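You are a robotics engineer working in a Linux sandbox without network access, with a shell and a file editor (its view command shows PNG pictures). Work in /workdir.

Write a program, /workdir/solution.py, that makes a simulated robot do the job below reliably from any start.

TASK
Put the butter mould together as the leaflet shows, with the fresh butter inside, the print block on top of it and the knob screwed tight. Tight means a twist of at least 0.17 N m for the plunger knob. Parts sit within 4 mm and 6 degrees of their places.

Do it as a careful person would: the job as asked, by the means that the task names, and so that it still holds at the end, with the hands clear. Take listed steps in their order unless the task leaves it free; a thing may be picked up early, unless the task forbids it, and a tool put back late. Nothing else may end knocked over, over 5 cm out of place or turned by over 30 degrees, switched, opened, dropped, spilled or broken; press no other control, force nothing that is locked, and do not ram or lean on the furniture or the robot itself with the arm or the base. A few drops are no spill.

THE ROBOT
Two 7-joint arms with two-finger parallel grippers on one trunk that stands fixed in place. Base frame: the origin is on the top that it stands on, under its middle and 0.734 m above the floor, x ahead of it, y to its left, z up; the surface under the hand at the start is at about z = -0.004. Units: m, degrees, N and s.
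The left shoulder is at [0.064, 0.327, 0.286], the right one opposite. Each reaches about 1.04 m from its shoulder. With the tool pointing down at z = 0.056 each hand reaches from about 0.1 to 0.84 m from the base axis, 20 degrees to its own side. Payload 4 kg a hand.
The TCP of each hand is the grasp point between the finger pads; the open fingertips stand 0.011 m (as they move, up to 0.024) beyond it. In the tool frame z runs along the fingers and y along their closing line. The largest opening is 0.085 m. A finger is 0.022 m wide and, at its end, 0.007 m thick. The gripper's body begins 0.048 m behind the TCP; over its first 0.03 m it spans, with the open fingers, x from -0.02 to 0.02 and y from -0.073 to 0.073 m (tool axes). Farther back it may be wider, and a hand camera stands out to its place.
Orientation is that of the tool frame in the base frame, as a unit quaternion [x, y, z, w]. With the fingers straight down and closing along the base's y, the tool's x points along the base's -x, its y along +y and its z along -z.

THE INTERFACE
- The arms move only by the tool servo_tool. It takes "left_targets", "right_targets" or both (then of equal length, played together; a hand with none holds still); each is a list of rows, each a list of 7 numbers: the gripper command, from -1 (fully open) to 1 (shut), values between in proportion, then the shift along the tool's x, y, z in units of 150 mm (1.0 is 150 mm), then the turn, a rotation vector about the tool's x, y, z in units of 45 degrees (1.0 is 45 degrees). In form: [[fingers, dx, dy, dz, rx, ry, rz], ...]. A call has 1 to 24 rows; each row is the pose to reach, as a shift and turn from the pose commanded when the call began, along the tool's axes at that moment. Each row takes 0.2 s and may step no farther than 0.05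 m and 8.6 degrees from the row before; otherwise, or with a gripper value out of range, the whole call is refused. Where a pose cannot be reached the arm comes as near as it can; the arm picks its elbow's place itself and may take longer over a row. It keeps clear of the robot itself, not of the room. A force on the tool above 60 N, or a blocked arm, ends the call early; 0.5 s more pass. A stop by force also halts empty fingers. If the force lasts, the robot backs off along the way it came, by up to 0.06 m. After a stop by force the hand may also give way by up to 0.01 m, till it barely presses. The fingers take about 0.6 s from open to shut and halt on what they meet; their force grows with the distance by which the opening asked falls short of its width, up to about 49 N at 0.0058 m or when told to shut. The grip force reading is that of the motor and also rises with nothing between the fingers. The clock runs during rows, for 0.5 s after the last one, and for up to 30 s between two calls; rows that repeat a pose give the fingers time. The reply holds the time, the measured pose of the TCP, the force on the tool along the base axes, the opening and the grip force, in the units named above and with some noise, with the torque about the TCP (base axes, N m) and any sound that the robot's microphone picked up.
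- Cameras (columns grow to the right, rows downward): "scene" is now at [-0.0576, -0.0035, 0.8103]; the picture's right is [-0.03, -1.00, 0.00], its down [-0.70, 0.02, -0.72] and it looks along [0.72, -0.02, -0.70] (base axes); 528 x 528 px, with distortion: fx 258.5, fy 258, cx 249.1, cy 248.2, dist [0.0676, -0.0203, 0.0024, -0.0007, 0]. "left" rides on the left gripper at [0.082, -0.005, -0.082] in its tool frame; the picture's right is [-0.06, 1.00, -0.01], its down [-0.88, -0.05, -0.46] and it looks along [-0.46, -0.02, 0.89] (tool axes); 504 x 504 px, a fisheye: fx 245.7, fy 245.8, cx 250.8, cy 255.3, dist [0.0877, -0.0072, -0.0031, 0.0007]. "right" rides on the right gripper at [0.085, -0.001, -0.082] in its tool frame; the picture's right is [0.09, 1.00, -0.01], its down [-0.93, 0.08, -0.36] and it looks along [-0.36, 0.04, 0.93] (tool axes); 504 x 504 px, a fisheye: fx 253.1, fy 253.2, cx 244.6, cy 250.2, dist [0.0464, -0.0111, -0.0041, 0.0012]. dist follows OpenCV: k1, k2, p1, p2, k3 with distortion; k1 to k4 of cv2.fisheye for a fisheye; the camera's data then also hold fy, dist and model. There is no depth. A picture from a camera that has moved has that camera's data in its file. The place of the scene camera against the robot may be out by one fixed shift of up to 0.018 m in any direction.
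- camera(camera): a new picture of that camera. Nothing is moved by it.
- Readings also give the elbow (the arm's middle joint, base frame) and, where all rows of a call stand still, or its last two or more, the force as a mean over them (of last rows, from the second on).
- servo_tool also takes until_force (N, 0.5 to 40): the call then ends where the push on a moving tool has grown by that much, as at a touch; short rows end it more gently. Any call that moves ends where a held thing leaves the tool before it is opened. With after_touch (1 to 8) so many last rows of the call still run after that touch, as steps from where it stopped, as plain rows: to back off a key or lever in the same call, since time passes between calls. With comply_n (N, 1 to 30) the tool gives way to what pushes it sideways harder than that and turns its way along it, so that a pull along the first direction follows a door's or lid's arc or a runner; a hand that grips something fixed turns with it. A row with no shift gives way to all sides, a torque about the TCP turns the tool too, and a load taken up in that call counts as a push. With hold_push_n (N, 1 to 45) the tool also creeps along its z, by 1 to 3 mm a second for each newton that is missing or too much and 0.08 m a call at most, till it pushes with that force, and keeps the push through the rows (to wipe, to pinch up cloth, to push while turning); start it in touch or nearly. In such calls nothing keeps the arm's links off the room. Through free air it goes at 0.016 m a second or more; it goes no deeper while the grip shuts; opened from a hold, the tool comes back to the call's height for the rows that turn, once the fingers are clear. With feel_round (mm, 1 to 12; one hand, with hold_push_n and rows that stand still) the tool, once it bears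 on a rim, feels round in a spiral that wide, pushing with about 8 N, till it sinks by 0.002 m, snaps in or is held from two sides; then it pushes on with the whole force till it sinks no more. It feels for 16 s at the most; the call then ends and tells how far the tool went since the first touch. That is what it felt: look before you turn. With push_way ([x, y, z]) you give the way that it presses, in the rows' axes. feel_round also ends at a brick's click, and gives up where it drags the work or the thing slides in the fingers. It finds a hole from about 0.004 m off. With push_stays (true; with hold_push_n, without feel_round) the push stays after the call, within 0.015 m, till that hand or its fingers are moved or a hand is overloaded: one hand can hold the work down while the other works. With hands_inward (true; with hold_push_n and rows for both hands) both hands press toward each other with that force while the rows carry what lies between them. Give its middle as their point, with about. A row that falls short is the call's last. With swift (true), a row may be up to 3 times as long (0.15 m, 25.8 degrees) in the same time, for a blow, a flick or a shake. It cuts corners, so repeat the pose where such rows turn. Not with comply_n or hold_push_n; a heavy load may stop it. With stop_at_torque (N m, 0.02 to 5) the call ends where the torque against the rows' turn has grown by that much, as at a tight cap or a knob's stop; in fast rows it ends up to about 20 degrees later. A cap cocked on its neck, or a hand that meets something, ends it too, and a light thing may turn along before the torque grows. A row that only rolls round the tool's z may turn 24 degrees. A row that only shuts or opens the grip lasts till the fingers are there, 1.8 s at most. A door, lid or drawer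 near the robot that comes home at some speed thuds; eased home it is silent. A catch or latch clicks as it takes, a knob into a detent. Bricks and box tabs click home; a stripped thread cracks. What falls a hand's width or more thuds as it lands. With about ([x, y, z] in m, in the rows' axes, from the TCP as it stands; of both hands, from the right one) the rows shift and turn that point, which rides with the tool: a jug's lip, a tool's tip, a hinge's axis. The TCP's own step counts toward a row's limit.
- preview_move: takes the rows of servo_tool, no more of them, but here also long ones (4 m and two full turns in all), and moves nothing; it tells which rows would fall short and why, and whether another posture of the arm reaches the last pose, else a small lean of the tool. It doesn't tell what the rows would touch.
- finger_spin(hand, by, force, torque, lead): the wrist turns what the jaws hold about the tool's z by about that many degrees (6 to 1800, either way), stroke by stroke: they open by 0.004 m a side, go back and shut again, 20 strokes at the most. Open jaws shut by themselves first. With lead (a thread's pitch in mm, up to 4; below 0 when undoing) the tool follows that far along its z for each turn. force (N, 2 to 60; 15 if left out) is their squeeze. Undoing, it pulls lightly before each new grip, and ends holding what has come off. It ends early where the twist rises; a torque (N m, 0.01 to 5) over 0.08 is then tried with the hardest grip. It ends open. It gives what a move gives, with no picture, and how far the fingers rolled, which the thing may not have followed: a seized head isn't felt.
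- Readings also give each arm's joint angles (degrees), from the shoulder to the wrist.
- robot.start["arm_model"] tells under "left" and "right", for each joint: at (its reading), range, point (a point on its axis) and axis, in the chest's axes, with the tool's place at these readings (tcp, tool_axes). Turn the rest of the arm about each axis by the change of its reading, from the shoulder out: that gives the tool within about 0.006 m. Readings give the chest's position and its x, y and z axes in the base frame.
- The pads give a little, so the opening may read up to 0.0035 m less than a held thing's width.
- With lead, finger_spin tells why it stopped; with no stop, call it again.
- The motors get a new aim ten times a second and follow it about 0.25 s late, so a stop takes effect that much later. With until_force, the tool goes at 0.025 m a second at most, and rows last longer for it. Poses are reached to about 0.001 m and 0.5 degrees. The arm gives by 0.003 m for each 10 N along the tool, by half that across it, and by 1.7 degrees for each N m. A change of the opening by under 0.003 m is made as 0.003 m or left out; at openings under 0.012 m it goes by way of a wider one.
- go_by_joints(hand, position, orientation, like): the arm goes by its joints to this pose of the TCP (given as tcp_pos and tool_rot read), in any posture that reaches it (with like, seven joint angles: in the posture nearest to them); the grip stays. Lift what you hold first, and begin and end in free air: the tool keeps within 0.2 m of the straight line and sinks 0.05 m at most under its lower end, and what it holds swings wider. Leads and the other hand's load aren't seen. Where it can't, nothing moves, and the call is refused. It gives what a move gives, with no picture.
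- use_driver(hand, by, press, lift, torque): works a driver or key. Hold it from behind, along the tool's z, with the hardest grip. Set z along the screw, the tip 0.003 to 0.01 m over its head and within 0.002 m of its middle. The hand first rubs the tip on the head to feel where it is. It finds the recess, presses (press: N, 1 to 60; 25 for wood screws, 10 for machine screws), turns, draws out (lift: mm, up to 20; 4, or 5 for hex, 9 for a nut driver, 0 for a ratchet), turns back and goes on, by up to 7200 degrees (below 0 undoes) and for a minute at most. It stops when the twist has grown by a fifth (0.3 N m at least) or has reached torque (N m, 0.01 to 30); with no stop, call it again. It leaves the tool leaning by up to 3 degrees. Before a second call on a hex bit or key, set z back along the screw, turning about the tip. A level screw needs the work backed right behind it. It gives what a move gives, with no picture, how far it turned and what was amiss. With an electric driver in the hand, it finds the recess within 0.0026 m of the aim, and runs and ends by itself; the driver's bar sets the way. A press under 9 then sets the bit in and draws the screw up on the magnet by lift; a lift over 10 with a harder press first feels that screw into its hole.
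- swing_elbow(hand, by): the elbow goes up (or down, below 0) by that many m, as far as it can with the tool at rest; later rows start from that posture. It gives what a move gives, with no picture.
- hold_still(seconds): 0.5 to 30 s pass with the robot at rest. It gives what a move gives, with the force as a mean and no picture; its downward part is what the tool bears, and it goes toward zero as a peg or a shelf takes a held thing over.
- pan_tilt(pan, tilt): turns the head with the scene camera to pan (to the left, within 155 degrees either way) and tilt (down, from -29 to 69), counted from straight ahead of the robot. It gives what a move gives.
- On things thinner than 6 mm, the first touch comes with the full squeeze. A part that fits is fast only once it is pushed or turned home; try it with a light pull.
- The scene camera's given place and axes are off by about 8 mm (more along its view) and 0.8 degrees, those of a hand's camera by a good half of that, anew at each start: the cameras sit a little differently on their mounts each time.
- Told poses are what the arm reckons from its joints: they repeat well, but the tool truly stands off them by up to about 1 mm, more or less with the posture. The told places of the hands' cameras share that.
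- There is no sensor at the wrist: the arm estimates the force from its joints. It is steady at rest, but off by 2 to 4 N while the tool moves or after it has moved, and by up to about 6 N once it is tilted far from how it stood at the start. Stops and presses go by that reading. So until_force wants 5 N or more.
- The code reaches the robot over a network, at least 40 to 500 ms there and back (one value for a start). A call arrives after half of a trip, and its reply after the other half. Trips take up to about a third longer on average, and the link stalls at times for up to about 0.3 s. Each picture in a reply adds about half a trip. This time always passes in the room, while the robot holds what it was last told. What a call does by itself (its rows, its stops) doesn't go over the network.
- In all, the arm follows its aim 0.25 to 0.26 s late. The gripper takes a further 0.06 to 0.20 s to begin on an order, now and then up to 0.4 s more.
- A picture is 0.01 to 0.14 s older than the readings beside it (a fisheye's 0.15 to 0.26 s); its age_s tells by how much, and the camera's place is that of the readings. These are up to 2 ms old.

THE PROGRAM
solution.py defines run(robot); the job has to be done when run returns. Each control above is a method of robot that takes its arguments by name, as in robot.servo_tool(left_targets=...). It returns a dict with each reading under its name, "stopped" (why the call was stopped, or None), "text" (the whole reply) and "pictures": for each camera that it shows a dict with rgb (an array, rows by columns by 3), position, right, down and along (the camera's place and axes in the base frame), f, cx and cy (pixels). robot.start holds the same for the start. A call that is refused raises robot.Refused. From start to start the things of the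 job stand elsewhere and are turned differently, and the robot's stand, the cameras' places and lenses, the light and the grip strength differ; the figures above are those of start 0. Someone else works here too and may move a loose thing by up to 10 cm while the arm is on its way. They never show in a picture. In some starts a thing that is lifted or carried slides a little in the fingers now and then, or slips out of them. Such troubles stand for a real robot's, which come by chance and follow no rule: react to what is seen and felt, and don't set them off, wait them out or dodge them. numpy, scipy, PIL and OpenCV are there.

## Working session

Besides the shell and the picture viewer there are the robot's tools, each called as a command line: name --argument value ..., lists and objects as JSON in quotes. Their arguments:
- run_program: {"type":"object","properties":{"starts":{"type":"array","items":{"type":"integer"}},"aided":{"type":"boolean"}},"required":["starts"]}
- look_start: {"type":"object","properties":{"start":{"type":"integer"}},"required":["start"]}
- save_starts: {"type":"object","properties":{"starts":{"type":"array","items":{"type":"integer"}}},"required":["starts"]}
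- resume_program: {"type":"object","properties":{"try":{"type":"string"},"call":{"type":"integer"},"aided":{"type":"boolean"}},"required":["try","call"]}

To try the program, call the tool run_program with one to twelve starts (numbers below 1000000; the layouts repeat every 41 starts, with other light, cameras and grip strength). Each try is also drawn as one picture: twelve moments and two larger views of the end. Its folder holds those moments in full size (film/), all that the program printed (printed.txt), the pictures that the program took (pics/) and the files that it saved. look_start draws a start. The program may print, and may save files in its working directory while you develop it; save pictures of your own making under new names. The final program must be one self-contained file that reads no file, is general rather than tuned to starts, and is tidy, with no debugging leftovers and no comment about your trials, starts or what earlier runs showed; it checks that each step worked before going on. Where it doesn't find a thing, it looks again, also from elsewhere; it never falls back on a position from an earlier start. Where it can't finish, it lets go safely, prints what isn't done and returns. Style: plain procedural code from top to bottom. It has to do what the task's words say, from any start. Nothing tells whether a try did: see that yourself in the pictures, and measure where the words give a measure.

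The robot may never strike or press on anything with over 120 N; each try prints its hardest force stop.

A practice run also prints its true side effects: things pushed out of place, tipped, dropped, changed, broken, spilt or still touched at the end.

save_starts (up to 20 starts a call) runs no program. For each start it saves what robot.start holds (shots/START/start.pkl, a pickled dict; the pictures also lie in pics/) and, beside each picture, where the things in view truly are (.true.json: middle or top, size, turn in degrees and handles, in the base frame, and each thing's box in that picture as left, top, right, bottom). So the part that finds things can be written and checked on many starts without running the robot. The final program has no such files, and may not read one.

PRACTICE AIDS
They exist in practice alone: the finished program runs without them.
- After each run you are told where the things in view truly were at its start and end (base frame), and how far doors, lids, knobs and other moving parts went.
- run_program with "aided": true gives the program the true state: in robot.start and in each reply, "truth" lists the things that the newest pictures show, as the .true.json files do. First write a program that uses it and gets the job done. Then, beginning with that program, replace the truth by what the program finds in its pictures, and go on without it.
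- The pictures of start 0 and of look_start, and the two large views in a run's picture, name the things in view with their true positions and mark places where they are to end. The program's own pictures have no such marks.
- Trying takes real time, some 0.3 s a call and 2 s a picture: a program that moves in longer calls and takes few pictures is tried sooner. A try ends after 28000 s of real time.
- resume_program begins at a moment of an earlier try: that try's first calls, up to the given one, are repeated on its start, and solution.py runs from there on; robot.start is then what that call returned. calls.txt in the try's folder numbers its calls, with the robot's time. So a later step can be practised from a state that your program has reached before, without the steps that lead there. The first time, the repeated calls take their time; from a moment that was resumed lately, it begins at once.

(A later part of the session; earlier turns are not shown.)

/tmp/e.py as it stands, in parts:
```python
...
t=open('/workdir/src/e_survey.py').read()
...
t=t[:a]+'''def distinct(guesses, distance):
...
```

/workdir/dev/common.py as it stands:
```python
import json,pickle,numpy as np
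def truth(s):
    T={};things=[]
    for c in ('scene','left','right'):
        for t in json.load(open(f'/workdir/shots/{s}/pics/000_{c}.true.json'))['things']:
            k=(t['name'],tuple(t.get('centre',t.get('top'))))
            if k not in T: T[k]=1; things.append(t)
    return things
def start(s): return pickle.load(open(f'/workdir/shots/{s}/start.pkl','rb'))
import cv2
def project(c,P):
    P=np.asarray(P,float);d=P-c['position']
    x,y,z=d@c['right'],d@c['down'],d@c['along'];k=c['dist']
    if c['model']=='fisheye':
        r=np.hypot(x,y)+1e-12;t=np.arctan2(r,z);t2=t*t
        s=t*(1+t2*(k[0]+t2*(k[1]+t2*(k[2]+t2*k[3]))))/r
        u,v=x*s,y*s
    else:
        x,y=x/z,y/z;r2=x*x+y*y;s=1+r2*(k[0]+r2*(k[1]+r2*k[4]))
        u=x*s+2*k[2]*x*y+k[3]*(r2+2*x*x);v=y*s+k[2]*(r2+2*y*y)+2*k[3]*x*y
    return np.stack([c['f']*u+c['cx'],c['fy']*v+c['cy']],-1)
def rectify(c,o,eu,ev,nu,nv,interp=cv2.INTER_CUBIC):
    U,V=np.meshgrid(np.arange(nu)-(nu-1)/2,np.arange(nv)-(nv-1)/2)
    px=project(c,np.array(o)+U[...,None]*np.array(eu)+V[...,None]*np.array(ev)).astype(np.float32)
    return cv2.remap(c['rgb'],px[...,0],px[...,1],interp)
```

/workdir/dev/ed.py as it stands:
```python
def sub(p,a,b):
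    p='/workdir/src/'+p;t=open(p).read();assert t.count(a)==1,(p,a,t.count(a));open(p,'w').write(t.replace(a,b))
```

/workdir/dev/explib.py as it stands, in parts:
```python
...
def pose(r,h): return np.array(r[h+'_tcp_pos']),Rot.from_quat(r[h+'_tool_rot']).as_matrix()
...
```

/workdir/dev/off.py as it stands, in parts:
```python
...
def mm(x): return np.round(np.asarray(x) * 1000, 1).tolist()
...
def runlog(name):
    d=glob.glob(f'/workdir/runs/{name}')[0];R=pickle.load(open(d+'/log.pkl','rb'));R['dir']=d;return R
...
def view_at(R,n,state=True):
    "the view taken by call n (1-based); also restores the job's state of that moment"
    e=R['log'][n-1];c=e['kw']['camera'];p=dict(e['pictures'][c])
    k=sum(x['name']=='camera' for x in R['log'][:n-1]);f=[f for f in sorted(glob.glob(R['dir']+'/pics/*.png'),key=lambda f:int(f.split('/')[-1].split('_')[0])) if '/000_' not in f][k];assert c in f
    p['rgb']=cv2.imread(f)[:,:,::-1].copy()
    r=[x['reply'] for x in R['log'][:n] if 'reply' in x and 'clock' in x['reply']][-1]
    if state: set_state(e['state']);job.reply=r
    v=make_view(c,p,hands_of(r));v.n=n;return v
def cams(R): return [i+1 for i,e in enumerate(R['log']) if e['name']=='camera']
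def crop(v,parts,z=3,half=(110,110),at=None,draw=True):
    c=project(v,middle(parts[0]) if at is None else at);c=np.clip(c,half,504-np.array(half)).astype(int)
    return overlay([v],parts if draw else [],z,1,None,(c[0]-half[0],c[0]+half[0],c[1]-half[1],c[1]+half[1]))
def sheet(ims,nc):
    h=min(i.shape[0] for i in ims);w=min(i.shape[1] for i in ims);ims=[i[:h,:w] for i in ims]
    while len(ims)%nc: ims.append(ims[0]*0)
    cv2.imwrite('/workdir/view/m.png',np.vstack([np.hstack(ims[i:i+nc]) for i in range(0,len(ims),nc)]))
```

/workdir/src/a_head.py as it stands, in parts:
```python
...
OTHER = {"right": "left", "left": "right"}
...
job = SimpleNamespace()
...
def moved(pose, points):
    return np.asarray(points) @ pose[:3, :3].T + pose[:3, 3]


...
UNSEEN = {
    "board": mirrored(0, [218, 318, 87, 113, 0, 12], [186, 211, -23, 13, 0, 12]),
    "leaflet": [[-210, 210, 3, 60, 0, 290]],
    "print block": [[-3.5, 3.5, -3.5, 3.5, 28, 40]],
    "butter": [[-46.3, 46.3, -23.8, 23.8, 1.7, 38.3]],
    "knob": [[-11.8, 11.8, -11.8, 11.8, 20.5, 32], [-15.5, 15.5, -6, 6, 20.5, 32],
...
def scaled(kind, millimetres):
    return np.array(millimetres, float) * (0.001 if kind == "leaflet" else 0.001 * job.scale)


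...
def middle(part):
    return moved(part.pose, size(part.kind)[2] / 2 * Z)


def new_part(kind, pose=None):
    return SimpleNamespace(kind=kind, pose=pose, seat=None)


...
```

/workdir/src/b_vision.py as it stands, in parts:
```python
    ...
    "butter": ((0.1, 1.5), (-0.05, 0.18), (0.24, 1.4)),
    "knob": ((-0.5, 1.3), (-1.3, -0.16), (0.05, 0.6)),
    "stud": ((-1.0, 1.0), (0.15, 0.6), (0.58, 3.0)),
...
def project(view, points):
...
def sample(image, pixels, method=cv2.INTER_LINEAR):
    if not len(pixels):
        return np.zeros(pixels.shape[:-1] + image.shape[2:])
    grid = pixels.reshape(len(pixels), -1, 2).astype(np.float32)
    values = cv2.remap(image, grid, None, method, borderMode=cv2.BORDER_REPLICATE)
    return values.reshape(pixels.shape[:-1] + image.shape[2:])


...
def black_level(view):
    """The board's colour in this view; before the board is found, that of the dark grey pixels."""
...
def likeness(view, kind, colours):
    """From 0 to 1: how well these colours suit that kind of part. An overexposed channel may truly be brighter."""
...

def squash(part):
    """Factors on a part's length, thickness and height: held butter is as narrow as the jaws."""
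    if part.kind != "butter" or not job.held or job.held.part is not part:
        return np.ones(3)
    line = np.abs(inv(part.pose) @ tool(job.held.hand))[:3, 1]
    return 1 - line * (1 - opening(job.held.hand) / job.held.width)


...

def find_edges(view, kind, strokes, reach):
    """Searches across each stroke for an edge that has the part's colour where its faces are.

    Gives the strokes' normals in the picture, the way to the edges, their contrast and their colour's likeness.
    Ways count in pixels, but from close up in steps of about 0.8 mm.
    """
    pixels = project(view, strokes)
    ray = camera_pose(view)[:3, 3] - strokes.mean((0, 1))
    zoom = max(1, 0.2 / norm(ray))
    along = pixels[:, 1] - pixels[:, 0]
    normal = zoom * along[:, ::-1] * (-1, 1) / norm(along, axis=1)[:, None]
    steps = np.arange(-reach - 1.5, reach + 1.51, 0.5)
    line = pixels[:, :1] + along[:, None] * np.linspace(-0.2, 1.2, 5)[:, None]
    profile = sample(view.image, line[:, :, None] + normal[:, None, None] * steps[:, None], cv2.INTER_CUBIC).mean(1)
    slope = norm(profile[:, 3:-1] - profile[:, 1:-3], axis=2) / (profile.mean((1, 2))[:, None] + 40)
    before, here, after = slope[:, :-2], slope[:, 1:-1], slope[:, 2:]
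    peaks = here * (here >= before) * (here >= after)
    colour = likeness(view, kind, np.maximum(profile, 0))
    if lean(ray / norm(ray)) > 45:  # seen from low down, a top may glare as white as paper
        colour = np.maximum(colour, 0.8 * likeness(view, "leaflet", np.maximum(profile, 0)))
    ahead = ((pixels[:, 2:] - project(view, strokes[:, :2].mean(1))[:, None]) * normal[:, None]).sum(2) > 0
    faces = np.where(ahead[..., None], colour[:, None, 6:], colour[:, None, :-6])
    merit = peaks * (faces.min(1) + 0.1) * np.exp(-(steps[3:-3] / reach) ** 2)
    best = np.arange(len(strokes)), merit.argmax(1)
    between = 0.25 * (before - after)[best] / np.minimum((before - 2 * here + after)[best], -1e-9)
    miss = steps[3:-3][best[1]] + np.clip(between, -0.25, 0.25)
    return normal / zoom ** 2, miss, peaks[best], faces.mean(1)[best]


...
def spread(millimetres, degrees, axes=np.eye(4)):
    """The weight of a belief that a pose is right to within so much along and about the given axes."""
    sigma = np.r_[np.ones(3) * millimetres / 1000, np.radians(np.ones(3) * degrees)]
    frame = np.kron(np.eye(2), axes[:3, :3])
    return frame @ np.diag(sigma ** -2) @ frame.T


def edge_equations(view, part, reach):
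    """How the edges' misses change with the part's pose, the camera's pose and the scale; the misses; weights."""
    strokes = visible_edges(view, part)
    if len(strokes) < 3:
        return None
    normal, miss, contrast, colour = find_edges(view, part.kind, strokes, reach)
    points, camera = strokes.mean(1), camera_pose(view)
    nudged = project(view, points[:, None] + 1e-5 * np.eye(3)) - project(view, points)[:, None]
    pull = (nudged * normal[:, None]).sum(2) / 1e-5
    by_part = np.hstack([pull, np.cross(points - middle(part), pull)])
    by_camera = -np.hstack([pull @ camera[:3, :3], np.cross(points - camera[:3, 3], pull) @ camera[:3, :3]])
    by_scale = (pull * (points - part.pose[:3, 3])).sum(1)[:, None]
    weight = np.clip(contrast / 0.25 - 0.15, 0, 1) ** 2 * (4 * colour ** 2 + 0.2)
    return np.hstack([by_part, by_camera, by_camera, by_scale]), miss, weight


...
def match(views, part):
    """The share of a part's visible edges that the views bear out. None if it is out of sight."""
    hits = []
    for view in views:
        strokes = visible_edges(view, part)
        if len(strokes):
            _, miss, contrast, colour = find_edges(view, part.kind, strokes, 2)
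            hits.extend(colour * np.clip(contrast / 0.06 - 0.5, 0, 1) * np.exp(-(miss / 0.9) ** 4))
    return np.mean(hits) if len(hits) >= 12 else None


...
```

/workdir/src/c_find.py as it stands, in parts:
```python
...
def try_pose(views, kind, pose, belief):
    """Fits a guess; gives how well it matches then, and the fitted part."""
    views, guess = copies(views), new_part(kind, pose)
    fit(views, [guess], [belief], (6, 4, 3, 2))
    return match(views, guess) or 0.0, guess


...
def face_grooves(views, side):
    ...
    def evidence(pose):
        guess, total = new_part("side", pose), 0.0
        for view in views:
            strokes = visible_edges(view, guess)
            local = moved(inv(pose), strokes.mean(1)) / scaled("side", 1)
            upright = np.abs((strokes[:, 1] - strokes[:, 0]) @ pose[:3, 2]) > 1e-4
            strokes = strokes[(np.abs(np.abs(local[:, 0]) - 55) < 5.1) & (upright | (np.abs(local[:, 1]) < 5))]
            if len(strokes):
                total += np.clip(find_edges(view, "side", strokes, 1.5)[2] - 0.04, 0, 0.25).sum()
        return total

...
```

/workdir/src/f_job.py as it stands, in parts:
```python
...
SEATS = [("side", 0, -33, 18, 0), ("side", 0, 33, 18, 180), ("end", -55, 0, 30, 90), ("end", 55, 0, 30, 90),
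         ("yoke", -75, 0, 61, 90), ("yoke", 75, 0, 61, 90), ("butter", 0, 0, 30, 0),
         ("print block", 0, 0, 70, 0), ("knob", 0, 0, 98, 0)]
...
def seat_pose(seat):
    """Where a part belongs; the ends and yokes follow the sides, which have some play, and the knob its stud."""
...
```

```bash
cd /workdir && grep -n -A75 'lowered knob' runs/024_start11/log.txt | grep -v camera | cut -c1-260
```

```text
585:    lowered knob stop 6.6 short 6.8 d[-0.0, -0.0, 6.8] r[0.1, 0.1, -0.0]
586-499 t938.9 servo l  p[413.9, 67.2, 143.1] F[-0.7, 0.5, -1.3] w31.5 g72.6
587-    rubbed -1.2
588-500 t940.1 servo l  p[413.8, 67.1, 143.0] F[-0.7, 0.6, -1.1] w40.9 g0.0
589-501 t941.8 servo l  p[413.6, 67.3, 183.5] F[-0.6, 1.3, -0.9] w40.9 g0.1
590-502 t943.1 servo l  p[413.7, 67.3, 183.1] F[-0.7, 1.3, -1.0] w85.1 g0.1
593-    track base *0.87 d[0.2, 0.1, 0.0] r[-0.0, -0.0, -0.0] | 0.86 
594-    guides ['d[-0.0, 0.8, -0.2] r[0.7, 0.0, 0.1]', 'd[0.3, -0.2, 0.3] r[-0.2, -0.0, 0.1]', 'd[0.5, 0.2, -0.3] r[0.3, -0.2, 0.2]'] last d[-0.1, 0.2, -0.0] r[-0.0, 0.0, -0.1]
595-    track knob *0.85 d[0.0, 0.4, -1.1] r[0.6, -0.1, -0.1] | 0.85 
596-    sits ('knob', 0, 0, 98, 0) [-0.4, 0.1, 6.9] d[-0.3, 0.3, 6.9] r[0.6, -0.1, 0.0]
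597-506 t945.8 servo l  p[413.8, 67.0, 190.2] F[0.2, 1.3, -0.8] w85.1 g0.1
598-507 t949.6 go_by r  p[419.4, -440.4, 380.3] F[0.7, -0.8, -0.5] w85.1 g0.0 q[-14, 8, 4, 84, 0, 88, 1]
599-508 t953.0 go_by l  p[509.0, 163.4, 189.9] F[1.0, 1.4, 0.5] w85.1 g0.2 q[2, 47, 0, 70, -29, 92, -41]
600-509 t954.2 go_by l  p[508.9, 163.4, 120.6] F[0.9, 0.6, -0.7] w85.1 g0.1 q[2, 52, 0, 73, -29, 84, -37]
601-510 t955.9 servo l  p[481.9, 135.2, 57.0] F[1.4, 1.0, 1.0] w85.1 g0.1
602-511 t957.3 servo l {'until_force': 8} p[482.1, 135.6, 46.8] F[0.7, 1.4, 3.9] w85.1 g0.8
603-512 t960.0 servo l {'hold_push_n': 15, 'push_way': [0.6427833213648958, -0.0002735548101054839, 0.7660479925845888], 'push_stays': True} p[482.1, 135.6, 46.7] F[-2.3, 3.2, 16.4] w85.7 g1.2
604-513 t965.2 go_by r  p[414.8, 66.9, 189.6] F[0.8, -0.5, -1.5] w85.1 g0.1 q[47, 36, -1, 78, 1, 66, 87]
605-514 t967.3 servo r  p[414.8, 67.2, 140.8] F[0.7, 0.7, -1.0] w46.4 g0.0
606-515 t976.2 finge r {'by': 170, 'lead': 1.1742800605611488, 'torque': 0.35} p[414.5, 66.7, 140.6] F[-0.1, 0.2, -2.4] w45.6 g0.0 q[62, 40, 25, 83, -18, 61, -68] ['fingers rolled: 170.0', 'strokes: 2']
607-516 t981.8 servo r  p[414.8, 66.9, 140.0] F[1.2, -0.1, -0.6] w45.6 g0.1
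608-517 t991.0 finge r {'by': 170, 'lead': 1.1742800605611488, 'torque': 0.35} p[414.7, 66.4, 139.5] F[0.8, -0.1, -1.7] w44.8 g0.1 q[57, 39, 16, 83, -12, 59, -73] ['fingers rolled: 170.0', 'strokes: 2']
609-518 t996.5 servo r  p[414.7, 67.2, 139.6] F[2.0, -0.5, -0.3] w44.8 g0.1
610-519 t1005.7 finge r {'by': 170, 'lead': 1.1742800605611488, 'torque': 0.35} p[414.4, 67.0, 139.2] F[-0.4, 0.5, 0.1] w45.6 g0.1 q[55, 39, 12, 83, -9, 59, -75] ['fingers rolled: 170.0', 'strokes: 2']
611-520 t1011.2 servo r  p[415.1, 66.5, 138.3] F[0.1, 1.7, -2.3] w45.6 g0.1
612-521 t1020.4 finge r {'by': 170, 'lead': 1.1742800605611488, 'torque': 0.35} p[414.3, 67.7, 138.8] F[0.8, 0.4, -1.6] w45.2 g0.1 q[55, 39, 12, 83, -9, 59, -75] ['fingers rolled: 170.0', 'strokes: 2']
613-522 t1025.9 servo r  p[415.0, 66.5, 137.9] F[0.5, -1.3, -1.5] w45.2 g0.0
614-523 t1034.8 finge r {'by': 170, 'lead': 1.1742800605611488, 'torque': 0.35} p[414.5, 66.6, 137.7] F[-0.4, -1.5, 0.0] w44.8 g0.0 q[55, 39, 12, 83, -8, 59, -76] ['fingers rolled: 170.0', 'strokes: 2']
615-524 t1040.2 servo r  p[415.5, 67.3, 138.2] F[0.7, -0.9, -0.9] w44.8 g0.0
616-525 t1049.5 finge r {'by': 170, 'lead': 1.1742800605611488, 'torque': 0.35} p[415.1, 67.0, 137.9] F[-1.7, -0.9, 0.3] w45.6 g0.0 q[54, 39, 11, 83, -8, 58, -76] ['fingers rolled: 170.0', 'strokes: 2']
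617-526 t1054.9 servo r  p[414.5, 66.5, 137.8] F[0.7, 0.9, -0.4] w45.6 g0.1
618-527 t1064.1 finge r {'by': 170, 'lead': 1.1742800605611488, 'torque': 0.35} p[414.6, 66.4, 136.7] F[0.3, -1.5, -0.6] w45.2 g0.0 q[54, 39, 11, 83, -8, 58, -76] ['fingers rolled: 170.0', 'strokes: 2']
619-528 t1069.6 servo r  p[415.6, 67.2, 136.8] F[1.2, -0.4, -1.2] w45.2 g0.0
620-529 t1079.2 finge r {'by': 170, 'lead': 1.1742800605611488, 'torque': 0.35} p[413.6, 67.7, 136.6] F[1.4, -2.0, 0.1] w45.2 g0.0 q[55, 39, 11, 83, -8, 58, -76] ['fingers rolled: 170.0', 'strokes: 2']
621-530 t1084.7 servo r  p[414.8, 66.6, 135.7] F[-0.5, -1.2, -1.6] w45.2 g0.0
622-531 t1093.9 finge r {'by': 170, 'lead': 1.1742800605611488, 'torque': 0.35} p[414.2, 67.2, 135.6] F[1.8, 0.0, -0.9] w45.6 g0.1 q[54, 39, 11, 83, -8, 58, -76] ['fingers rolled: 170.0', 'strokes: 2']
623-532 t1099.4 servo r  p[415.1, 67.3, 136.3] F[1.7, -1.3, -1.8] w45.6 g0.2
624-533 t1108.6 finge r {'by': 170, 'lead': 1.1742800605611488, 'torque': 0.35} p[414.3, 67.8, 135.9] F[1.0, 1.2, -1.4] w45.6 g0.0 q[54, 39, 10, 83, -8, 58, -76] ['fingers rolled: 170.0', 'strokes: 2']
625-534 t1114.1 servo r  p[414.9, 67.2, 135.4] F[0.1, -0.9, -0.8] w45.6 g0.0
626-535 t1123.4 finge r {'by': 170, 'lead': 1.1742800605611488, 'torque': 0.35} p[413.3, 66.9, 135.4] F[1.2, 0.2, 0.5] w45.2 g0.1 q[54, 39, 10, 84, -8, 58, -76] ['fingers rolled: 170.0', 'strokes: 2']
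627-536 t1128.8 servo r  p[415.6, 66.8, 134.4] F[1.6, -0.7, 0.8] w45.2 g0.0
628-537 t1145.2 finge r {'by': 170, 'lead': 1.1742800605611488, 'torque': 0.35} p[413.3, 67.7, 134.5] F[1.3, -1.4, -1.2] w45.6 g0.1 q[38, 41, -18, 82, 13, 59, 15] ['fingers rolled: 113.0', 'strokes: 3', 'stopped: the twist at the wrist rose to the torque asked
629-538 t1148.6 servo r  p[415.1, 66.8, 134.1] F[1.0, -1.7, -1.0] w45.6 g0.0
630-539 t1160.6 finge r {'by': 170, 'lead': 1.1742800605611488, 'torque': 0.35} p[414.3, 67.6, 134.6] F[0.5, -1.1, -0.6] w45.2 g0.1 q[30, 44, -32, 82, 24, 61, 63] ['fingers rolled: 2.0', 'strokes: 2', 'stopped: the twist at the wrist rose to the torque asked f
631-540 t1161.7 servo r  p[414.2, 67.6, 134.7] F[0.5, -1.1, -0.6] w54.3 g0.0
632-541 t1163.3 servo r  p[414.1, 68.0, 174.9] F[0.5, -0.4, -0.3] w54.3 g0.1
633-542 t1164.6 servo r  p[414.2, 67.9, 174.4] F[0.0, -0.7, 0.0] w85.1 g0.0
634-543 t1166.0 servo l  p[481.7, 136.1, 52.2] F[0.4, 0.6, -0.9] w85.1 g0.0
635-544 t1167.7 servo l  p[508.6, 163.3, 98.8] F[0.7, 0.4, -1.2] w85.1 g0.1
636-545 t1169.4 servo l  p[508.8, 163.8, 190.1] F[0.7, 0.5, -0.4] w85.1 g0.1
637-546 t1171.4 go_by l  p[530.3, 265.3, 254.3] F[1.4, 0.4, -0.5] w85.1 g0.0 q[-8, 38, 0, 70, -25, 92, -48]
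640-    track base *0.23 d[-0.5, -0.6, 0.0] r[-0.0, 0.0, -0.3] | 0.26 
641-    track base 0.23  | 0.26  | *0.70 d[-0.6, 14.6, -0.0] r[-0.0, -0.0, -17.4]
642-    guides ['d[0.5, 0.4, -0.2] r[0.7, 0.0, -0.1]', 'd[-0.7, -0.4, 0.3] r[-0.2, -0.0, -0.0]', 'd[-2.0, 1.4, -0.3] r[0.3, -0.2, -0.1]'] last d[-1.5, 0.8, -0.0] r[-0.0, -0.0, -0.3]
643-    track knob *0.75 d[2.3, -0.7, -0.2] r[-0.1, 0.0, 0.0] | 0.75 
644-    track side *0.72 d[0.4, -0.4, -0.1] r[0.1, 0.1, -0.1] | 0.72 
645-    sits ('side', 0, -33, 18, 0) [1.1, 0.0, -0.3] d[0.9, -0.0, -0.3] r[0.8, 0.1, -0.1]
646-    track side *0.86 d[-0.5, 0.7, -0.6] r[0.0, 0.0, -0.0] | 0.87 
647-    sits ('side', 0, 33, 18, 180) [1.3, 0.3, -0.3] d[-1.2, 0.3, -0.3] r[-0.1, 0.0, -0.0]
648-    track end 0.82  | *0.92 d[-0.3, -0.2, 0.3] r[0.0, -0.3, -0.3]
649-    sits ('end', -55, 0, 30, 90) [-0.2, 0.3, -0.1] d[-0.5, -0.3, -0.1] r[-0.3, 0.3, 0.3]
650-    track end *0.69 d[-0.5, -0.8, 0.0] r[0.1, -0.2, -0.3] | 0.58 
651-    sits ('end', 55, 0, 30, 90) [1.1, -0.4, -0.2] d[-1.1, -1.0, -0.2] r[-0.5, 0.5, 0.3]
652-    track yoke *0.66 d[-0.2, -0.0, -0.3] r[-0.1, 0.0, -0.0] | 0.66 
653-    sits ('yoke', -75, 0, 61, 90) [-0.6, -0.3, -0.3] d[-0.1, 0.8, -0.3] r[0.4, 0.5, 0.8]
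654-    track yoke *0.90 d[0.2, 0.7, -0.3] r[0.3, 0.3, -0.9] | 0.90 
655-    sits ('yoke', 75, 0, 61, 90) [0.0, 0.2, -0.4] d[-0.2, 0.1, -0.4] r[-0.1, 0.2, 0.4]
656-    track print block *0.91 d[-0.6, 0.4, -0.1] r[-0.1, -0.2, -0.1] | 0.91 
657-    sits ('print block', 0, 0, 70, 0) [3.2, -0.2, -0.3] d[-2.6, 1.7, -0.3] r[0.2, -0.4, -0.2]
658-550 t1188.7 servo r  p[413.5, 68.4, 190.0] F[1.3, 1.3, -0.1] w85.1 g0.0
659-551 t1192.8 go_by r  p[419.7, -440.6, 379.8] F[0.8, -0.6, 0.0] w85.1 g0.0 q[-15, 8, 3, 84, -1, 88, 1]
660-552 t1196.1 go_by l  p[420.2, 479.0, 379.7] F[-0.5, 0.7, -2.5] w85.1 g0.0 q[-22, 10, 2, 82, 0, 88, 0]
```

```bash
cd /workdir/dev && cat > t16.py <<'E'
from off import *
R=runlog('024_start3');ims=[]
for n in [289,290]+[c for c in cams(R) if c>290][4:7]:
    v=view_at(R,n);b=new_part('butter',seat_pose(SEATS[6]))
    print(n,match([v],b),v.image[tuple(project(v,moved(b.pose,.04*Z))[::-1].astype(int))],black_level(v))
    ims.append((crop(v,[b],1.6,(80,80),None,False),crop(v,[b],1.6,(80,80))))
sheet([i[0] for i in ims]+[i[1] for i in ims],5)
E
python3 t16.py
```

```text
289 0.10052225833105977 [237. 226. 137.] [76.96 82.28 84.12]
290 0.7873306671514161 [255. 222. 148.] [90.18 88.31 93.91]
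308 0.23140717564305502 [255. 249. 150.] [87.38 92.81 94.12]
311 0.3388278033627726 [225. 217. 133.] [77.12 82.08 84.7 ]
314 0.2619963166076219 [222. 215. 136.] [77.19 82.28 83.62]
```

View /workdir/view/m.png

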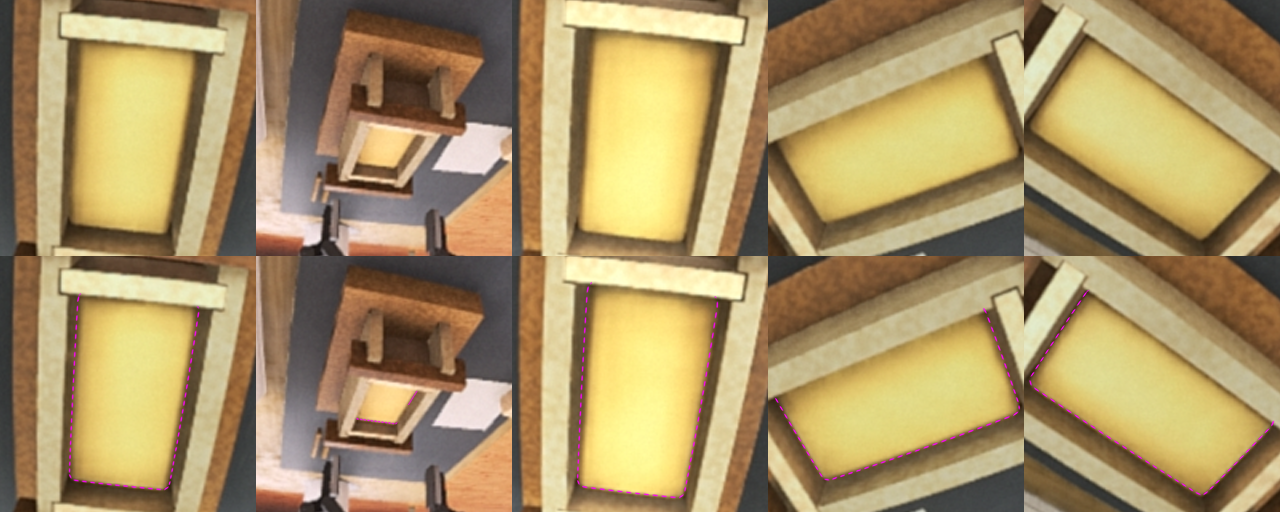

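```bash
cd /workdir/dev && cat > t17.py <<'E'
from off import *
for d in sorted(glob.glob('/workdir/runs/'+sys.argv[1])):
    R=runlog(d.split('/')[-1]);S=[e for e in R['log'] if e['name']=='finger_spin']
    if not S: continue
    o=OTHER[S[0]['kw']['hand']]
    print(d[-8:],len(S),'Fz',[round(e['reply'][o+'_wrist_force'][2]) for e in S],[e['reply']['fingers rolled'] for e in S[-3:]])
    for e in S[-3:]: print('     ',mm(e['reply'][o+'_tcp_pos']),e['reply'][o+'_wrist_force'],e['reply'][o+'_torque'],e['reply'][o+'_gripper_width'],[(t['centre'],t['yaw']) for t in e['reply'].get('truth') or [] if 'base' in t['name']], (e['reply']['stopped'] or '')[40:])
E
python3 t17.py '024*'
```

```text
4_start0 17 Fz [14, 14, 14, 14, 14, 14, 14, 14, 16, 16, 16, 16, 16, 16, 16, 15, 16] [170.0, 70.0, 2.0]
      [440.9, 112.5, 52.9] [-0.3, 0.2, 15.5] [0.08, -0.03, 0.14] 0.0857 [([0.431, 0.012, 0.023], 85.0)] 
      [440.9, 112.5, 52.9] [-0.2, 0.0, 15.4] [0.08, -0.02, 0.11] 0.0857 [([0.431, 0.012, 0.023], 85.0)] e asked for
      [440.9, 112.5, 52.9] [-0.5, 0.2, 15.7] [0.09, -0.05, 0.15] 0.0857 [([0.431, 0.012, 0.023], 85.0)] e asked for
4_start1 16 Fz [16, 16, 15, 16, 15, 15, 15, 15, 15, 15, 15, 15, 15, 15, 15, 15] [170.0, 136.0, 2.0]
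      [468.8, 70.2, 47.3] [1.0, 0.2, 15.1] [0.34, 0.63, -0.14] 0.0854 [([0.472, -0.028, 0.018], 92.0)] 
      [468.8, 70.2, 47.3] [1.1, 0.1, 15.2] [0.34, 0.62, -0.15] 0.0854 [([0.472, -0.028, 0.018], 92.0)] e asked for
      [468.8, 70.2, 47.3] [1.0, 0.0, 15.2] [0.36, 0.61, -0.11] 0.0854 [([0.472, -0.028, 0.018], 92.0)] e asked for
_start11 13 Fz [14, 14, 14, 14, 14, 14, 16, 16, 16, 15, 15, 14, 15] [170.0, 113.0, 2.0]
      [483.0, 135.2, 46.6] [0.0, 2.1, 15.4] [0.31, 0.1, -0.05] 0.0857 [([0.415, 0.066, 0.018], 46.0)] 
      [484.5, 134.2, 46.3] [2.6, -0.4, 13.6] [0.2, -0.02, -0.03] 0.0861 [([0.412, 0.071, 0.018], 38.0)] e asked for
      [483.4, 135.7, 43.7] [1.1, 1.5, 14.6] [0.48, 0.44, -0.08] 0.0857 [([0.404, 0.076, 0.018], 28.0)] e asked for
_start12 12 Fz [15, 15, 15, 15, 15, 15, 15, 15, 15, 15, 15, 15] [170.0, 135.0, 3.0]
      [473.2, 60.3, 52.7] [-1.5, -1.6, 14.7] [0.31, 0.08, 0.01] 0.0855 [([0.479, -0.039, 0.023], 94.0)] 
      [473.3, 60.2, 52.7] [-1.4, -1.5, 14.9] [0.32, 0.14, -0.05] 0.0855 [([0.479, -0.039, 0.023], 94.0)] e asked for
      [473.3, 60.2, 52.7] [-1.5, -1.6, 14.8] [0.3, 0.14, 0.02] 0.0855 [([0.479, -0.039, 0.023], 94.0)] e asked for
4_start2 16 Fz [16, 16, 16, 16, 15, 16, 15, 15, 15, 15, 15, 15, 15, 15, 15, 15] [170.0, 61.0, 2.0]
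      [503.3, 105.0, 49.0] [-2.0, -0.2, 15.3] [-0.12, 0.35, -0.02] 0.0855 [([0.491, 0.007, 0.019], 83.0)] 
      [503.3, 105.0, 49.0] [-2.0, -0.3, 15.3] [-0.11, 0.34, -0.01] 0.0855 [([0.491, 0.007, 0.019], 83.0)] e asked for
      [503.3, 104.9, 49.0] [-1.9, -0.2, 15.2] [-0.15, 0.34, -0.03] 0.0855 [([0.491, 0.007, 0.019], 83.0)] e asked for
4_start8 12 Fz [15, 15, 15, 15, 15, 15, 15, 15, 15, 15, 15, 15] [170.0, 136.0, 2.0]
      [484.2, 146.5, 54.7] [-1.9, 1.1, 14.8] [0.13, 0.03, -0.19] 0.0854 [([0.415, 0.074, 0.025], 46.0)] 
      [484.3, 146.4, 54.7] [-1.8, 0.9, 14.7] [0.12, 0.01, -0.19] 0.0854 [([0.415, 0.074, 0.025], 46.0)] e asked for
      [484.4, 146.4, 54.7] [-1.6, 0.8, 14.7] [0.13, 0.0, -0.19] 0.0854 [([0.415, 0.074, 0.025], 46.0)] e asked for
```

```bash
cd /workdir && for r in runs/024_start* runs/016_start*; do echo $r $(grep 'grip butter' $r/log.txt) $(grep -A9 'lowered butter' $r/log.txt | grep 'track butter' | cut -c1-24); done; grep -A22 'grip butter' runs/024_start3/log.txt | grep -v camera | cut -c1-150; cd dev; cat > t18.py <<'E'
from off import *
import off
for d in sorted(glob.glob('/workdir/runs/024_*')):
    T=open(d+'/log.txt').read()
    if 'lowered butter' not in T: continue
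    n=int([l for l in T[T.index('lowered butter'):].split('\n') if ' camera ' in l][0].split()[0])
    R=runlog(d.split('/')[-1]);V=[view_at(R,n),view_at(R,n+1)];v=min(V,key=lambda v:norm(v.told[:2,3]-job.base.pose[:2,3]));out=[]
    for w in (1,.98,.96,.94,.92):
        off.squash=lambda p:np.array([1,w,1]);out.append('%.2f'%try_pose([v],'butter',seat_pose(SEATS[6]),spread((1,1,.01),.3))[0])
    print(d[-8:],out,[t for e in R['log'][n-1:n+1] for t in e['reply'].get('truth',[]) if 'fresh' in t['name']][:1])
E
python3 t18.py | cut -c1-330
```

```text
runs/024_start0 grip butter 50.8 49.6 1.9 grip butter 50.8 49.2 2.5 track butter *0.75 d
runs/024_start1 grip butter 49.2 47.6 2 grip butter 49.2 47.2 3.5 track butter 0.56 |
runs/024_start11 grip butter 47.9 46.4 2.2 track butter *0.68 d
runs/024_start12 grip butter 49.5 47.6 3.2 track butter 0.70 |
runs/024_start2 grip butter 49.8 48.3 3.3 grip butter 49.8 48.9 1.9 grip butter 49.8 48.3 3.3 track butter *0.61 d
runs/024_start3 grip butter 48.9 47.5 2.2 track butter *0.42 d
runs/024_start7
runs/024_start8 grip butter 50.5 48.8 3.4 track butter 0.59 |
runs/016_start10 grip butter 48.2 46.7 3.5 track butter *0.69 d
runs/016_start29 grip butter 50.7 47.6 7.5 track butter *0.77 d
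runs/016_start4 grip butter 49.7 48 4.3 track butter 0.70 |
runs/016_start9 grip butter 50 48.3 3.3 track butter *0.43 d
    grip butter 48.9 47.5 2.2
273 t490.2 servo r  p[364.2, -270.6, 78.0] F[2.5, -0.1, -1.6] w47.5 g2.1
274 t492.1 servo r  p[364.2, -270.0, 189.7] F[1.5, 1.0, -3.1] w47.5 g2.5
275 t495.4 go_by r  p[425.9, 38.8, 189.2] F[0.3, -1.4, -1.0] w47.5 g1.5 q[44, 34, -1, 81, 0, 65, -1]
    track butter *0.87 d[-0.2, 0.2, 0.1] r[0.0, 0.2, -0.0] | 0.87  | 0.87 
    track base *0.80 d[0.3, 0.9, -0.0] r[-0.0, 0.0, 0.1] | 0.80 
    guides ['d[0.1, 0.1, -0.1] r[0.2, -0.0, -0.0]', 'd[0.1, 0.1, -0.1] r[-0.1, -0.0, -0.2]'] last d[-0.3, 0.1, 0.2] r[0.0, 0.0, 0.0]
279 t498.9 servo r  p[425.0, 39.7, 145.3] F[0.4, -0.5, 0.1] w47.5 g2.1
    track butter *0.68 d[0.3, -0.2, -0.1] r[0.0, -0.3, -0.0] | 0.32  | 0.68 
    track base *0.81 d[0.1, -0.4, -0.0] r[-0.0, 0.0, 0.1] | 0.81 
    guides ['d[-0.2, 0.2, -0.1] r[0.2, 0.0, -0.0]', 'd[-0.0, 0.0, -0.1] r[-0.1, -0.0, -0.2]'] last d[-0.4, -0.2, -0.3] r[0.0, 0.3, 0.0]
283 t502.1 servo r  p[425.2, 39.9, 140.5] F[-0.8, -0.7, -0.6] w47.5 g1.6
284 t505.4 servo r {'until_force': 8} p[425.8, 40.1, 114.7] F[1.1, 0.8, 0.8] w47.5 g2.3
    lowered butter stop 29 short 28.1 d[-0.1, -0.3, 28.1] r[-0.2, 0.1, -0.3]
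285 t506.4 servo r  p[426.0, 40.4, 116.0] F[1.2, -1.7, 1.8] w56.5 g0.1
286 t507.9 servo r  p[425.3, 40.6, 155.9] F[2.2, -0.9, -1.7] w56.5 g0.1
287 t509.1 servo r  p[425.3, 40.7, 155.7] F[2.2, -0.9, -1.6] w85.3 g0.1
4_start0 ['0.48', '0.70', '0.85', '0.98', '0.97'] [{'name': 'block of fresh butter', 'centre': [0.43, 0.012, 0.058], 'size': [0.095, 0.051, 0.04], 'yaw': -95.0, 'tilt': 0, 'foot_top_z': [0.038, 0.078]}]
4_start1 ['0.45', '0.47', '0.57', '0.84', '0.82'] [{'name': 'block of fresh butter', 'centre': [0.471, -0.028, 0.052], 'size': [0.093, 0.049, 0.039], 'yaw': -88.0, 'tilt': 0, 'foot_top_z': [0.032, 0.071]}]
_start11 ['0.52', '0.67', '0.84', '0.00', '0.00'] [{'name': 'block of fresh butter', 'centre': [0.414, 0.065, 0.051], 'size': [0.09, 0.048, 0.038], 'yaw': -134.0, 'tilt': 0, 'foot_top_z': [0.032, 0.069]}]
_start12 ['0.54', '0.79', '0.89', '0.53', '0.00'] [{'name': 'block of fresh butter', 'centre': [0.478, -0.039, 0.057], 'size': [0.093, 0.049, 0.039], 'yaw': 94.0, 'tilt': 0, 'foot_top_z': [0.038, 0.077]}]
4_start2 ['0.40', '0.37', '0.43', '0.00', '0.00'] [{'name': 'block of fresh butter', 'centre': [0.489, 0.008, 0.053], 'size': [0.094, 0.05, 0.039], 'yaw': 84.0, 'tilt': 0, 'foot_top_z': [0.034, 0.073]}]
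4_start3 ['0.24', '0.24', '0.24', '0.00', '0.00'] [{'name': 'block of fresh butter', 'centre': [0.425, 0.04, 0.059], 'size': [0.092, 0.049, 0.038], 'yaw': 44.0, 'tilt': 0, 'foot_top_z': [0.04, 0.079]}]
4_start8 ['0.34', '0.41', '0.40', '0.00', '0.00'] [{'name': 'block of fresh butter', 'centre': [0.414, 0.074, 0.059], 'size': [0.095, 0.05, 0.04], 'yaw': -133.0, 'tilt': 0, 'foot_top_z': [0.04, 0.079]}]
```

```bash
cd /workdir/dev; cat > t18.py <<'E'
from off import *
import off
UNSEEN['butter']=[[-45.5,45.5,-22.3,22.3,1.7,38]]
for d in sorted(glob.glob('/workdir/runs/024_*')+glob.glob('/workdir/runs/016_*')):
    T=open(d+'/log.txt').read()
    if 'lowered butter' not in T: continue
    n=int([l for l in T[T.index('lowered butter'):].split('\n') if ' camera ' in l][0].split()[0])
    R=runlog(d.split('/')[-1])
    for ns in [(n,n+1)]+[(308,311,314)]*d.endswith('024_start3'):
        V=[view_at(R,k) for k in ns];out=[]
        for l,w in ((1,1),(1,.96),(1,.94),(.985,.94),(.985,.92),(.97,.92)):
            off.squash=lambda p:np.array([l,w,1]);s,g=try_pose(V,'butter',seat_pose(SEATS[6]),spread(1,1));out.append('%.2f %+.1f'%(s,1000*(g.pose-seat_pose(SEATS[6]))[2,3]))
        print(d[-8:],*out,sep=' | ')
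E
python3 t18.py | cut -c1-330
```

```text
_start10 | 0.65 -4.4 | 0.86 -1.3 | 0.87 -0.0 | 0.89 -0.0 | 0.88 +1.3 | 0.89 +1.2
_start29 | 0.73 -3.6 | 0.88 -0.5 | 0.87 +0.8 | 0.88 +0.9 | 0.79 +2.0 | 0.83 +2.3
6_start4 | 0.76 -4.4 | 0.94 -1.7 | 0.94 -0.0 | 0.95 -0.1 | 0.96 +1.5 | 0.93 +1.5
6_start9 | 0.58 +0.3 | 0.53 -0.8 | 0.68 -0.4 | 0.67 -0.5 | 0.69 +0.6 | 0.68 +0.6
4_start0 | 0.77 -2.7 | 0.92 -0.2 | 0.93 +1.3 | 0.94 +1.4 | 0.94 +2.7 | 0.91 +3.0
4_start1 | 0.66 -0.2 | 0.72 -0.4 | 0.78 +0.7 | 0.79 +0.7 | 0.78 +1.8 | 0.76 +1.8
_start11 | 0.83 -4.7 | 0.87 -0.7 | 0.88 +0.5 | 0.88 +0.7 | 0.86 +1.7 | 0.84 +1.9
_start12 | 0.83 -2.8 | 0.93 -0.3 | 0.92 +1.3 | 0.91 +1.4 | 0.89 +2.5 | 0.89 +2.7
4_start2 | 0.60 -0.2 | 0.65 -0.1 | 0.66 +0.3 | 0.66 +0.5 | 0.62 +0.9 | 0.61 +0.9
4_start3 | 0.42 -0.0 | 0.44 -0.1 | 0.44 +0.0 | 0.43 +0.3 | 0.42 +0.4 | 0.43 +0.5
4_start3 | 0.31 -0.3 | 0.33 -0.0 | 0.34 +0.3 | 0.35 +0.6 | 0.33 +0.9 | 0.37 +1.5
4_start8 | 0.65 -0.2 | 0.70 -1.6 | 0.79 -1.1 | 0.82 -1.2 | 0.84 -0.1 | 0.84 +0.1
```

```bash
cd /workdir/dev; cat > t19.py <<'E'
from off import *
for d in ('024_start3','024_start2','016_start9','016_start10','024_start11'):
    T=open('/workdir/runs/'+d+'/log.txt').read()
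    n=int([l for l in T[T.index('lowered butter'):].split('\n') if ' camera ' in l][0].split()[0])
    R=runlog(d);V=[view_at(R,n),view_at(R,n+1)];v=min(V,key=lambda v:norm(v.told[:2,3]-job.base.pose[:2,3]))
    pts=moved(job.base.pose,scaled('base',[(0,y,70) for y in (0,15,21,22.5,24,25.5,27)]+[(0,33,84),(0,-33,84),(0,55,30)]))
    l=np.log((sample(v.image,project(v,pts))+10)/(black_level(v)+10));print(d,*['%.1f/%.2f/%.2f'%(x[1],x[0]-x[1],x[1]-x[2]) for x in l])
E
python3 t19.py
```

```text
024_start3 0.9/0.10/0.49 0.8/0.19/0.58 0.6/0.25/0.60 0.5/0.26/0.59 0.3/0.28/0.55 -0.1/0.32/0.51 -0.1/0.28/0.46 0.8/0.13/0.29 0.8/0.13/0.29 0.2/0.38/0.42
024_start2 0.7/0.11/0.51 0.6/0.15/0.66 0.5/0.21/0.73 0.4/0.22/0.70 0.2/0.23/0.70 -0.1/0.27/0.64 -0.2/0.28/0.51 0.7/0.12/0.24 0.7/0.13/0.26 0.2/0.36/0.39
016_start9 0.9/0.11/0.55 0.8/0.16/0.64 0.6/0.20/0.68 0.5/0.20/0.64 0.3/0.22/0.62 -0.0/0.25/0.52 -0.1/0.22/0.40 0.9/0.12/0.26 0.9/0.12/0.26 0.0/0.38/0.34
016_start10 0.7/0.05/0.50 0.7/0.08/0.62 0.4/0.15/0.68 0.3/0.17/0.67 -0.0/0.21/0.66 -0.0/0.20/0.44 -0.1/0.19/0.46 0.7/0.07/0.27 0.7/0.08/0.29 0.0/0.29/0.26
024_start11 0.7/0.04/0.69 0.6/0.08/0.84 0.5/0.13/0.86 0.2/0.18/0.82 -0.3/0.24/0.67 -0.4/0.24/0.40 -0.3/0.27/0.32 0.6/0.13/0.25 0.6/0.13/0.25 0.2/0.30/0.35
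```

```bash
cd /workdir/dev && cat > /tmp/e.py <<'E'
import sys;sys.path.insert(0,'/workdir/dev')
from ed import sub
sub('a_head.py','"butter": [[-46.3, 46.3, -23.8, 23.8, 1.7, 38.3]]','"butter": [[-46, 46, -22.4, 22.4, 1.7, 38.2]]')
sub('b_vision.py','''    "knob": ((-0.5, 1.3), (-1.3''','''    "shaded butter": ((-0.1, 1.5), (-0.05, 0.3), (0.36, 1.4)),
    "knob": ((-0.5, 1.3), (-1.3''')
sub('b_vision.py','''def squash(part):
    """Factors on a part's length, thickness and height: held butter is as narrow as the jaws."""
    if part.kind != "butter" or not job.held or job.held.part is not part:
        return np.ones(3)
''','''def shaded(part):
    """Whether this is butter down in the mould, where only its top is lit."""
    return part.kind == "butter" and norm(middle(part) - moved(job.base.pose, 0.05 * Z)) < 0.012


def squash(part):
    """Factors on the length, thickness and height that a part shows: held butter is as narrow as the jaws."""
    if part.kind != "butter" or not job.held or job.held.part is not part:
        return 1 - 0.055 * Y * shaded(part)
''')
sub('b_vision.py','def find_edges(view, kind, strokes, reach):','def find_edges(view, part, strokes, reach):')
sub('b_vision.py','colour = likeness(view, kind, np.maximum(profile, 0))','colour = likeness(view, "shaded butter" if shaded(part) else part.kind, np.maximum(profile, 0))')
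sub('b_vision.py','find_edges(view, part.kind, strokes, reach)','find_edges(view, part, strokes, reach)')
sub('b_vision.py','find_edges(view, part.kind, strokes, 2)','find_edges(view, part, strokes, 2)')
sub('c_find.py','find_edges(view, "side", strokes, 1.5)','find_edges(view, guess, strokes, 1.5)')
E
python3 /tmp/e.py; cat > t18.py <<'E'
from off import *
for d in sorted(glob.glob('/workdir/runs/024_*')+glob.glob('/workdir/runs/016_*')):
    T=open(d+'/log.txt').read()
    if 'lowered butter' not in T: continue
    n=int([l for l in T[T.index('lowered butter'):].split('\n') if ' camera ' in l][0].split()[0])
    m=int([l for l in T[T.rindex('lowered yoke'):].split('\n') if ' camera ' in l][0].split()[0])
    R=runlog(d.split('/')[-1]);out=[]
    for ns in [(m,m+1),(n,n+1)]+[(308,311,314)]*d.endswith('024_start3'):
        V=[view_at(R,k) for k in ns]
        s,g=try_pose(V,'butter',seat_pose(SEATS[6]),spread(1,1));out.append('%.2f %+.1f'%(s,1000*(g.pose-seat_pose(SEATS[6]))[2,3]))
    print(d[-8:],*out,sep=' | ')
E
python3 t18.py; cd ..; grep -A32 'finge' runs/024_start1/log.txt | tail -22 | cut -c1-150; for s in 8 11; do grep -B3 REFUSED runs/024_start$s/log.txt | cut -c1-170; done
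```

```text
_start10 | 0.19 +0.2 | 0.89 -0.3
_start29 | 0.24 +0.8 | 0.90 +0.7
6_start4 | 0.25 +0.4 | 0.96 -0.4
6_start9 | 0.15 +0.4 | 0.89 -0.9
4_start0 | 0.39 +0.9 | 0.91 +0.9
4_start1 | 0.13 +0.1 | 0.81 +0.3
_start11 | 0.02 +0.0 | 0.67 +0.3
_start12 | 0.20 -0.3 | 0.96 +0.9
4_start2 | 0.29 +0.1 | 0.92 +0.4
4_start3 | 0.25 +0.8 | 0.87 -0.4 | 0.82 +1.7
4_start8 | 0.30 +0.8 | 0.88 +0.2
525 camera ['right']
526 camera ['left']
    track base *0.88 d[-0.4, -0.0, -0.0] r[0.0, 0.0, 0.0] | 0.88 
    guides ['d[-0.4, 0.7, 0.0] r[0.2, -0.0, -0.1]', 'd[0.1, -0.3, -0.0] r[-0.2, -0.0, -0.2]', 'd[-0.3, 0.6, -0.2] r[0.3, -0.4, -0.2]'] last d[-0.2, 0.
    track knob *0.77 d[1.2, 0.3, -0.7] r[0.1, 0.0, -0.0] | 0.75 
    track side *0.71 d[-0.1, -0.1, 0.2] r[-0.0, -0.1, -0.1] | 0.71 
    sits ('side', 0, 33, 18, 180) [0.4, 0.5, 0.2] d[-0.5, 0.5, 0.2] r[0.2, -0.1, -0.1]
    track side *0.71 d[-0.1, 0.3, 0.1] r[0.1, 0.1, -0.1] | 0.49 
    sits ('side', 0, -33, 18, 0) [-0.0, 0.0, 0.1] d[-0.0, -0.0, 0.1] r[-0.1, 0.1, -0.3]
    track end 0.00  | *0.70 d[4.0, 0.8, 1.1] r[-0.1, 0.4, 0.0]
    sits ('end', -55, 0, 30, 90) [-4.3, -1.5, 0.8] d[3.8, 1.4, 0.8] r[0.0, 1.0, 0.7]
    track end *0.69 d[0.1, -0.5, -0.3] r[0.0, -0.1, -0.4] | 0.65 
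    sits ('end', 55, 0, 30, 90) [-0.1, 0.2, -0.3] d[-0.2, -0.3, -0.3] r[-0.1, 0.6, 0.3]
    track yoke *0.78 d[0.7, 0.2, 0.1] r[-0.3, -0.2, 0.2] | 0.78 
    sits ('yoke', -75, 0, 61, 90) [-1.0, -1.2, 0.0] d[0.9, 1.1, 0.0] r[0.0, 0.5, 0.7]
    track yoke *0.87 d[0.1, -0.2, -0.1] r[0.1, 0.1, -0.4] | 0.89 
    sits ('yoke', 75, 0, 61, 90) [-0.6, -0.3, 0.0] d[0.4, 0.2, 0.0] r[-0.1, 0.6, 0.6]
    track print block *0.78 d[0.0, 0.2, 0.6] r[0.2, 0.7, -0.2] | 0.78 
    sits ('print block', 0, 0, 70, 0) [-0.7, -0.2, 0.4] d[-0.2, 0.9, 0.4] r[0.5, 0.3, -0.4]
527 t1291.5 servo r  p[471.1, -28.1, 190.0] F[-1.3, -1.8, -0.6] w85.0 g0.0
528 t1295.7 go_by r  p[420.1, -440.4, 380.4] F[-0.3, -2.6, 0.1] w85.0 g0.1 q[-14, 8, 4, 84, -1, 88, 1]
529 t1299.8 go_by l  p[420.2, 480.4, 380.1] F[1.1, -1.4, 2.3] w85.0 g0.0 q[-20, 10, 4, 82, -1, 88, 1]
315 t598.2 servo r  p[547.9, -70.6, 293.7] F[0.9, 2.6, 1.3] w25.0 g0.1
316 t599.5 servo r  p[547.9, -70.4, 293.3] F[0.8, 2.6, 1.3] w85.0 g0.0
317 t607.3 go_by r  p[420.5, -439.6, 380.4] F[0.6, 3.1, -1.0] w85.0 g0.1 q[-19, 8, -2, 84, 0, 88, 0]
318 go_by_joints REFUSED it found no way there; nothing moved
255 t479.4 servo l  p[366.2, 16.2, 190.1] F[-0.6, 0.0, -1.2] w85.1 g0.1
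256 t482.3 go_by r  p[603.3, -124.7, 253.7] F[-0.4, 1.0, 1.5] w85.1 g0.1 q[6, 49, 1, 49, -30, 96, -64]
    pick yoke left cost 1.83 [273.3, -241.4, 16.7] d[-0.0, 0.0, 42.9] r[0.0, 180.0, 0.0] 0.03715
257 go_by_joints REFUSED it found no way there; nothing moved
--
280 t543.3 servo r  p[268.5, -232.5, 190.3] F[-0.8, 0.1, -1.7] w85.1 g0.0
281 t547.8 go_by r  p[603.6, -124.9, 254.2] F[-0.3, -0.9, -1.5] w85.1 g0.1 q[5, 49, -2, 49, -28, 95, -66]
    pick yoke left cost 1.83 [273.1, -241.2, 16.7] d[0.0, -0.0, 42.9] r[-180.0, 0.0, 0.0] 0.03715
282 go_by_joints REFUSED it found no way there; nothing moved
--
304 t606.5 servo r  p[280.2, -234.0, 190.2] F[0.8, -1.9, 0.8] w85.1 g0.1
305 t612.0 go_by r  p[603.5, -124.6, 253.9] F[-0.1, -2.4, 0.5] w85.1 g0.0 q[5, 49, -1, 50, -28, 95, -66]
    pick yoke left cost 1.83 [273.1, -241.3, 16.7] d[-0.0, 0.0, 42.9] r[0.0, 180.0, 0.0] 0.03715
306 go_by_joints REFUSED it found no way there; nothing moved
```

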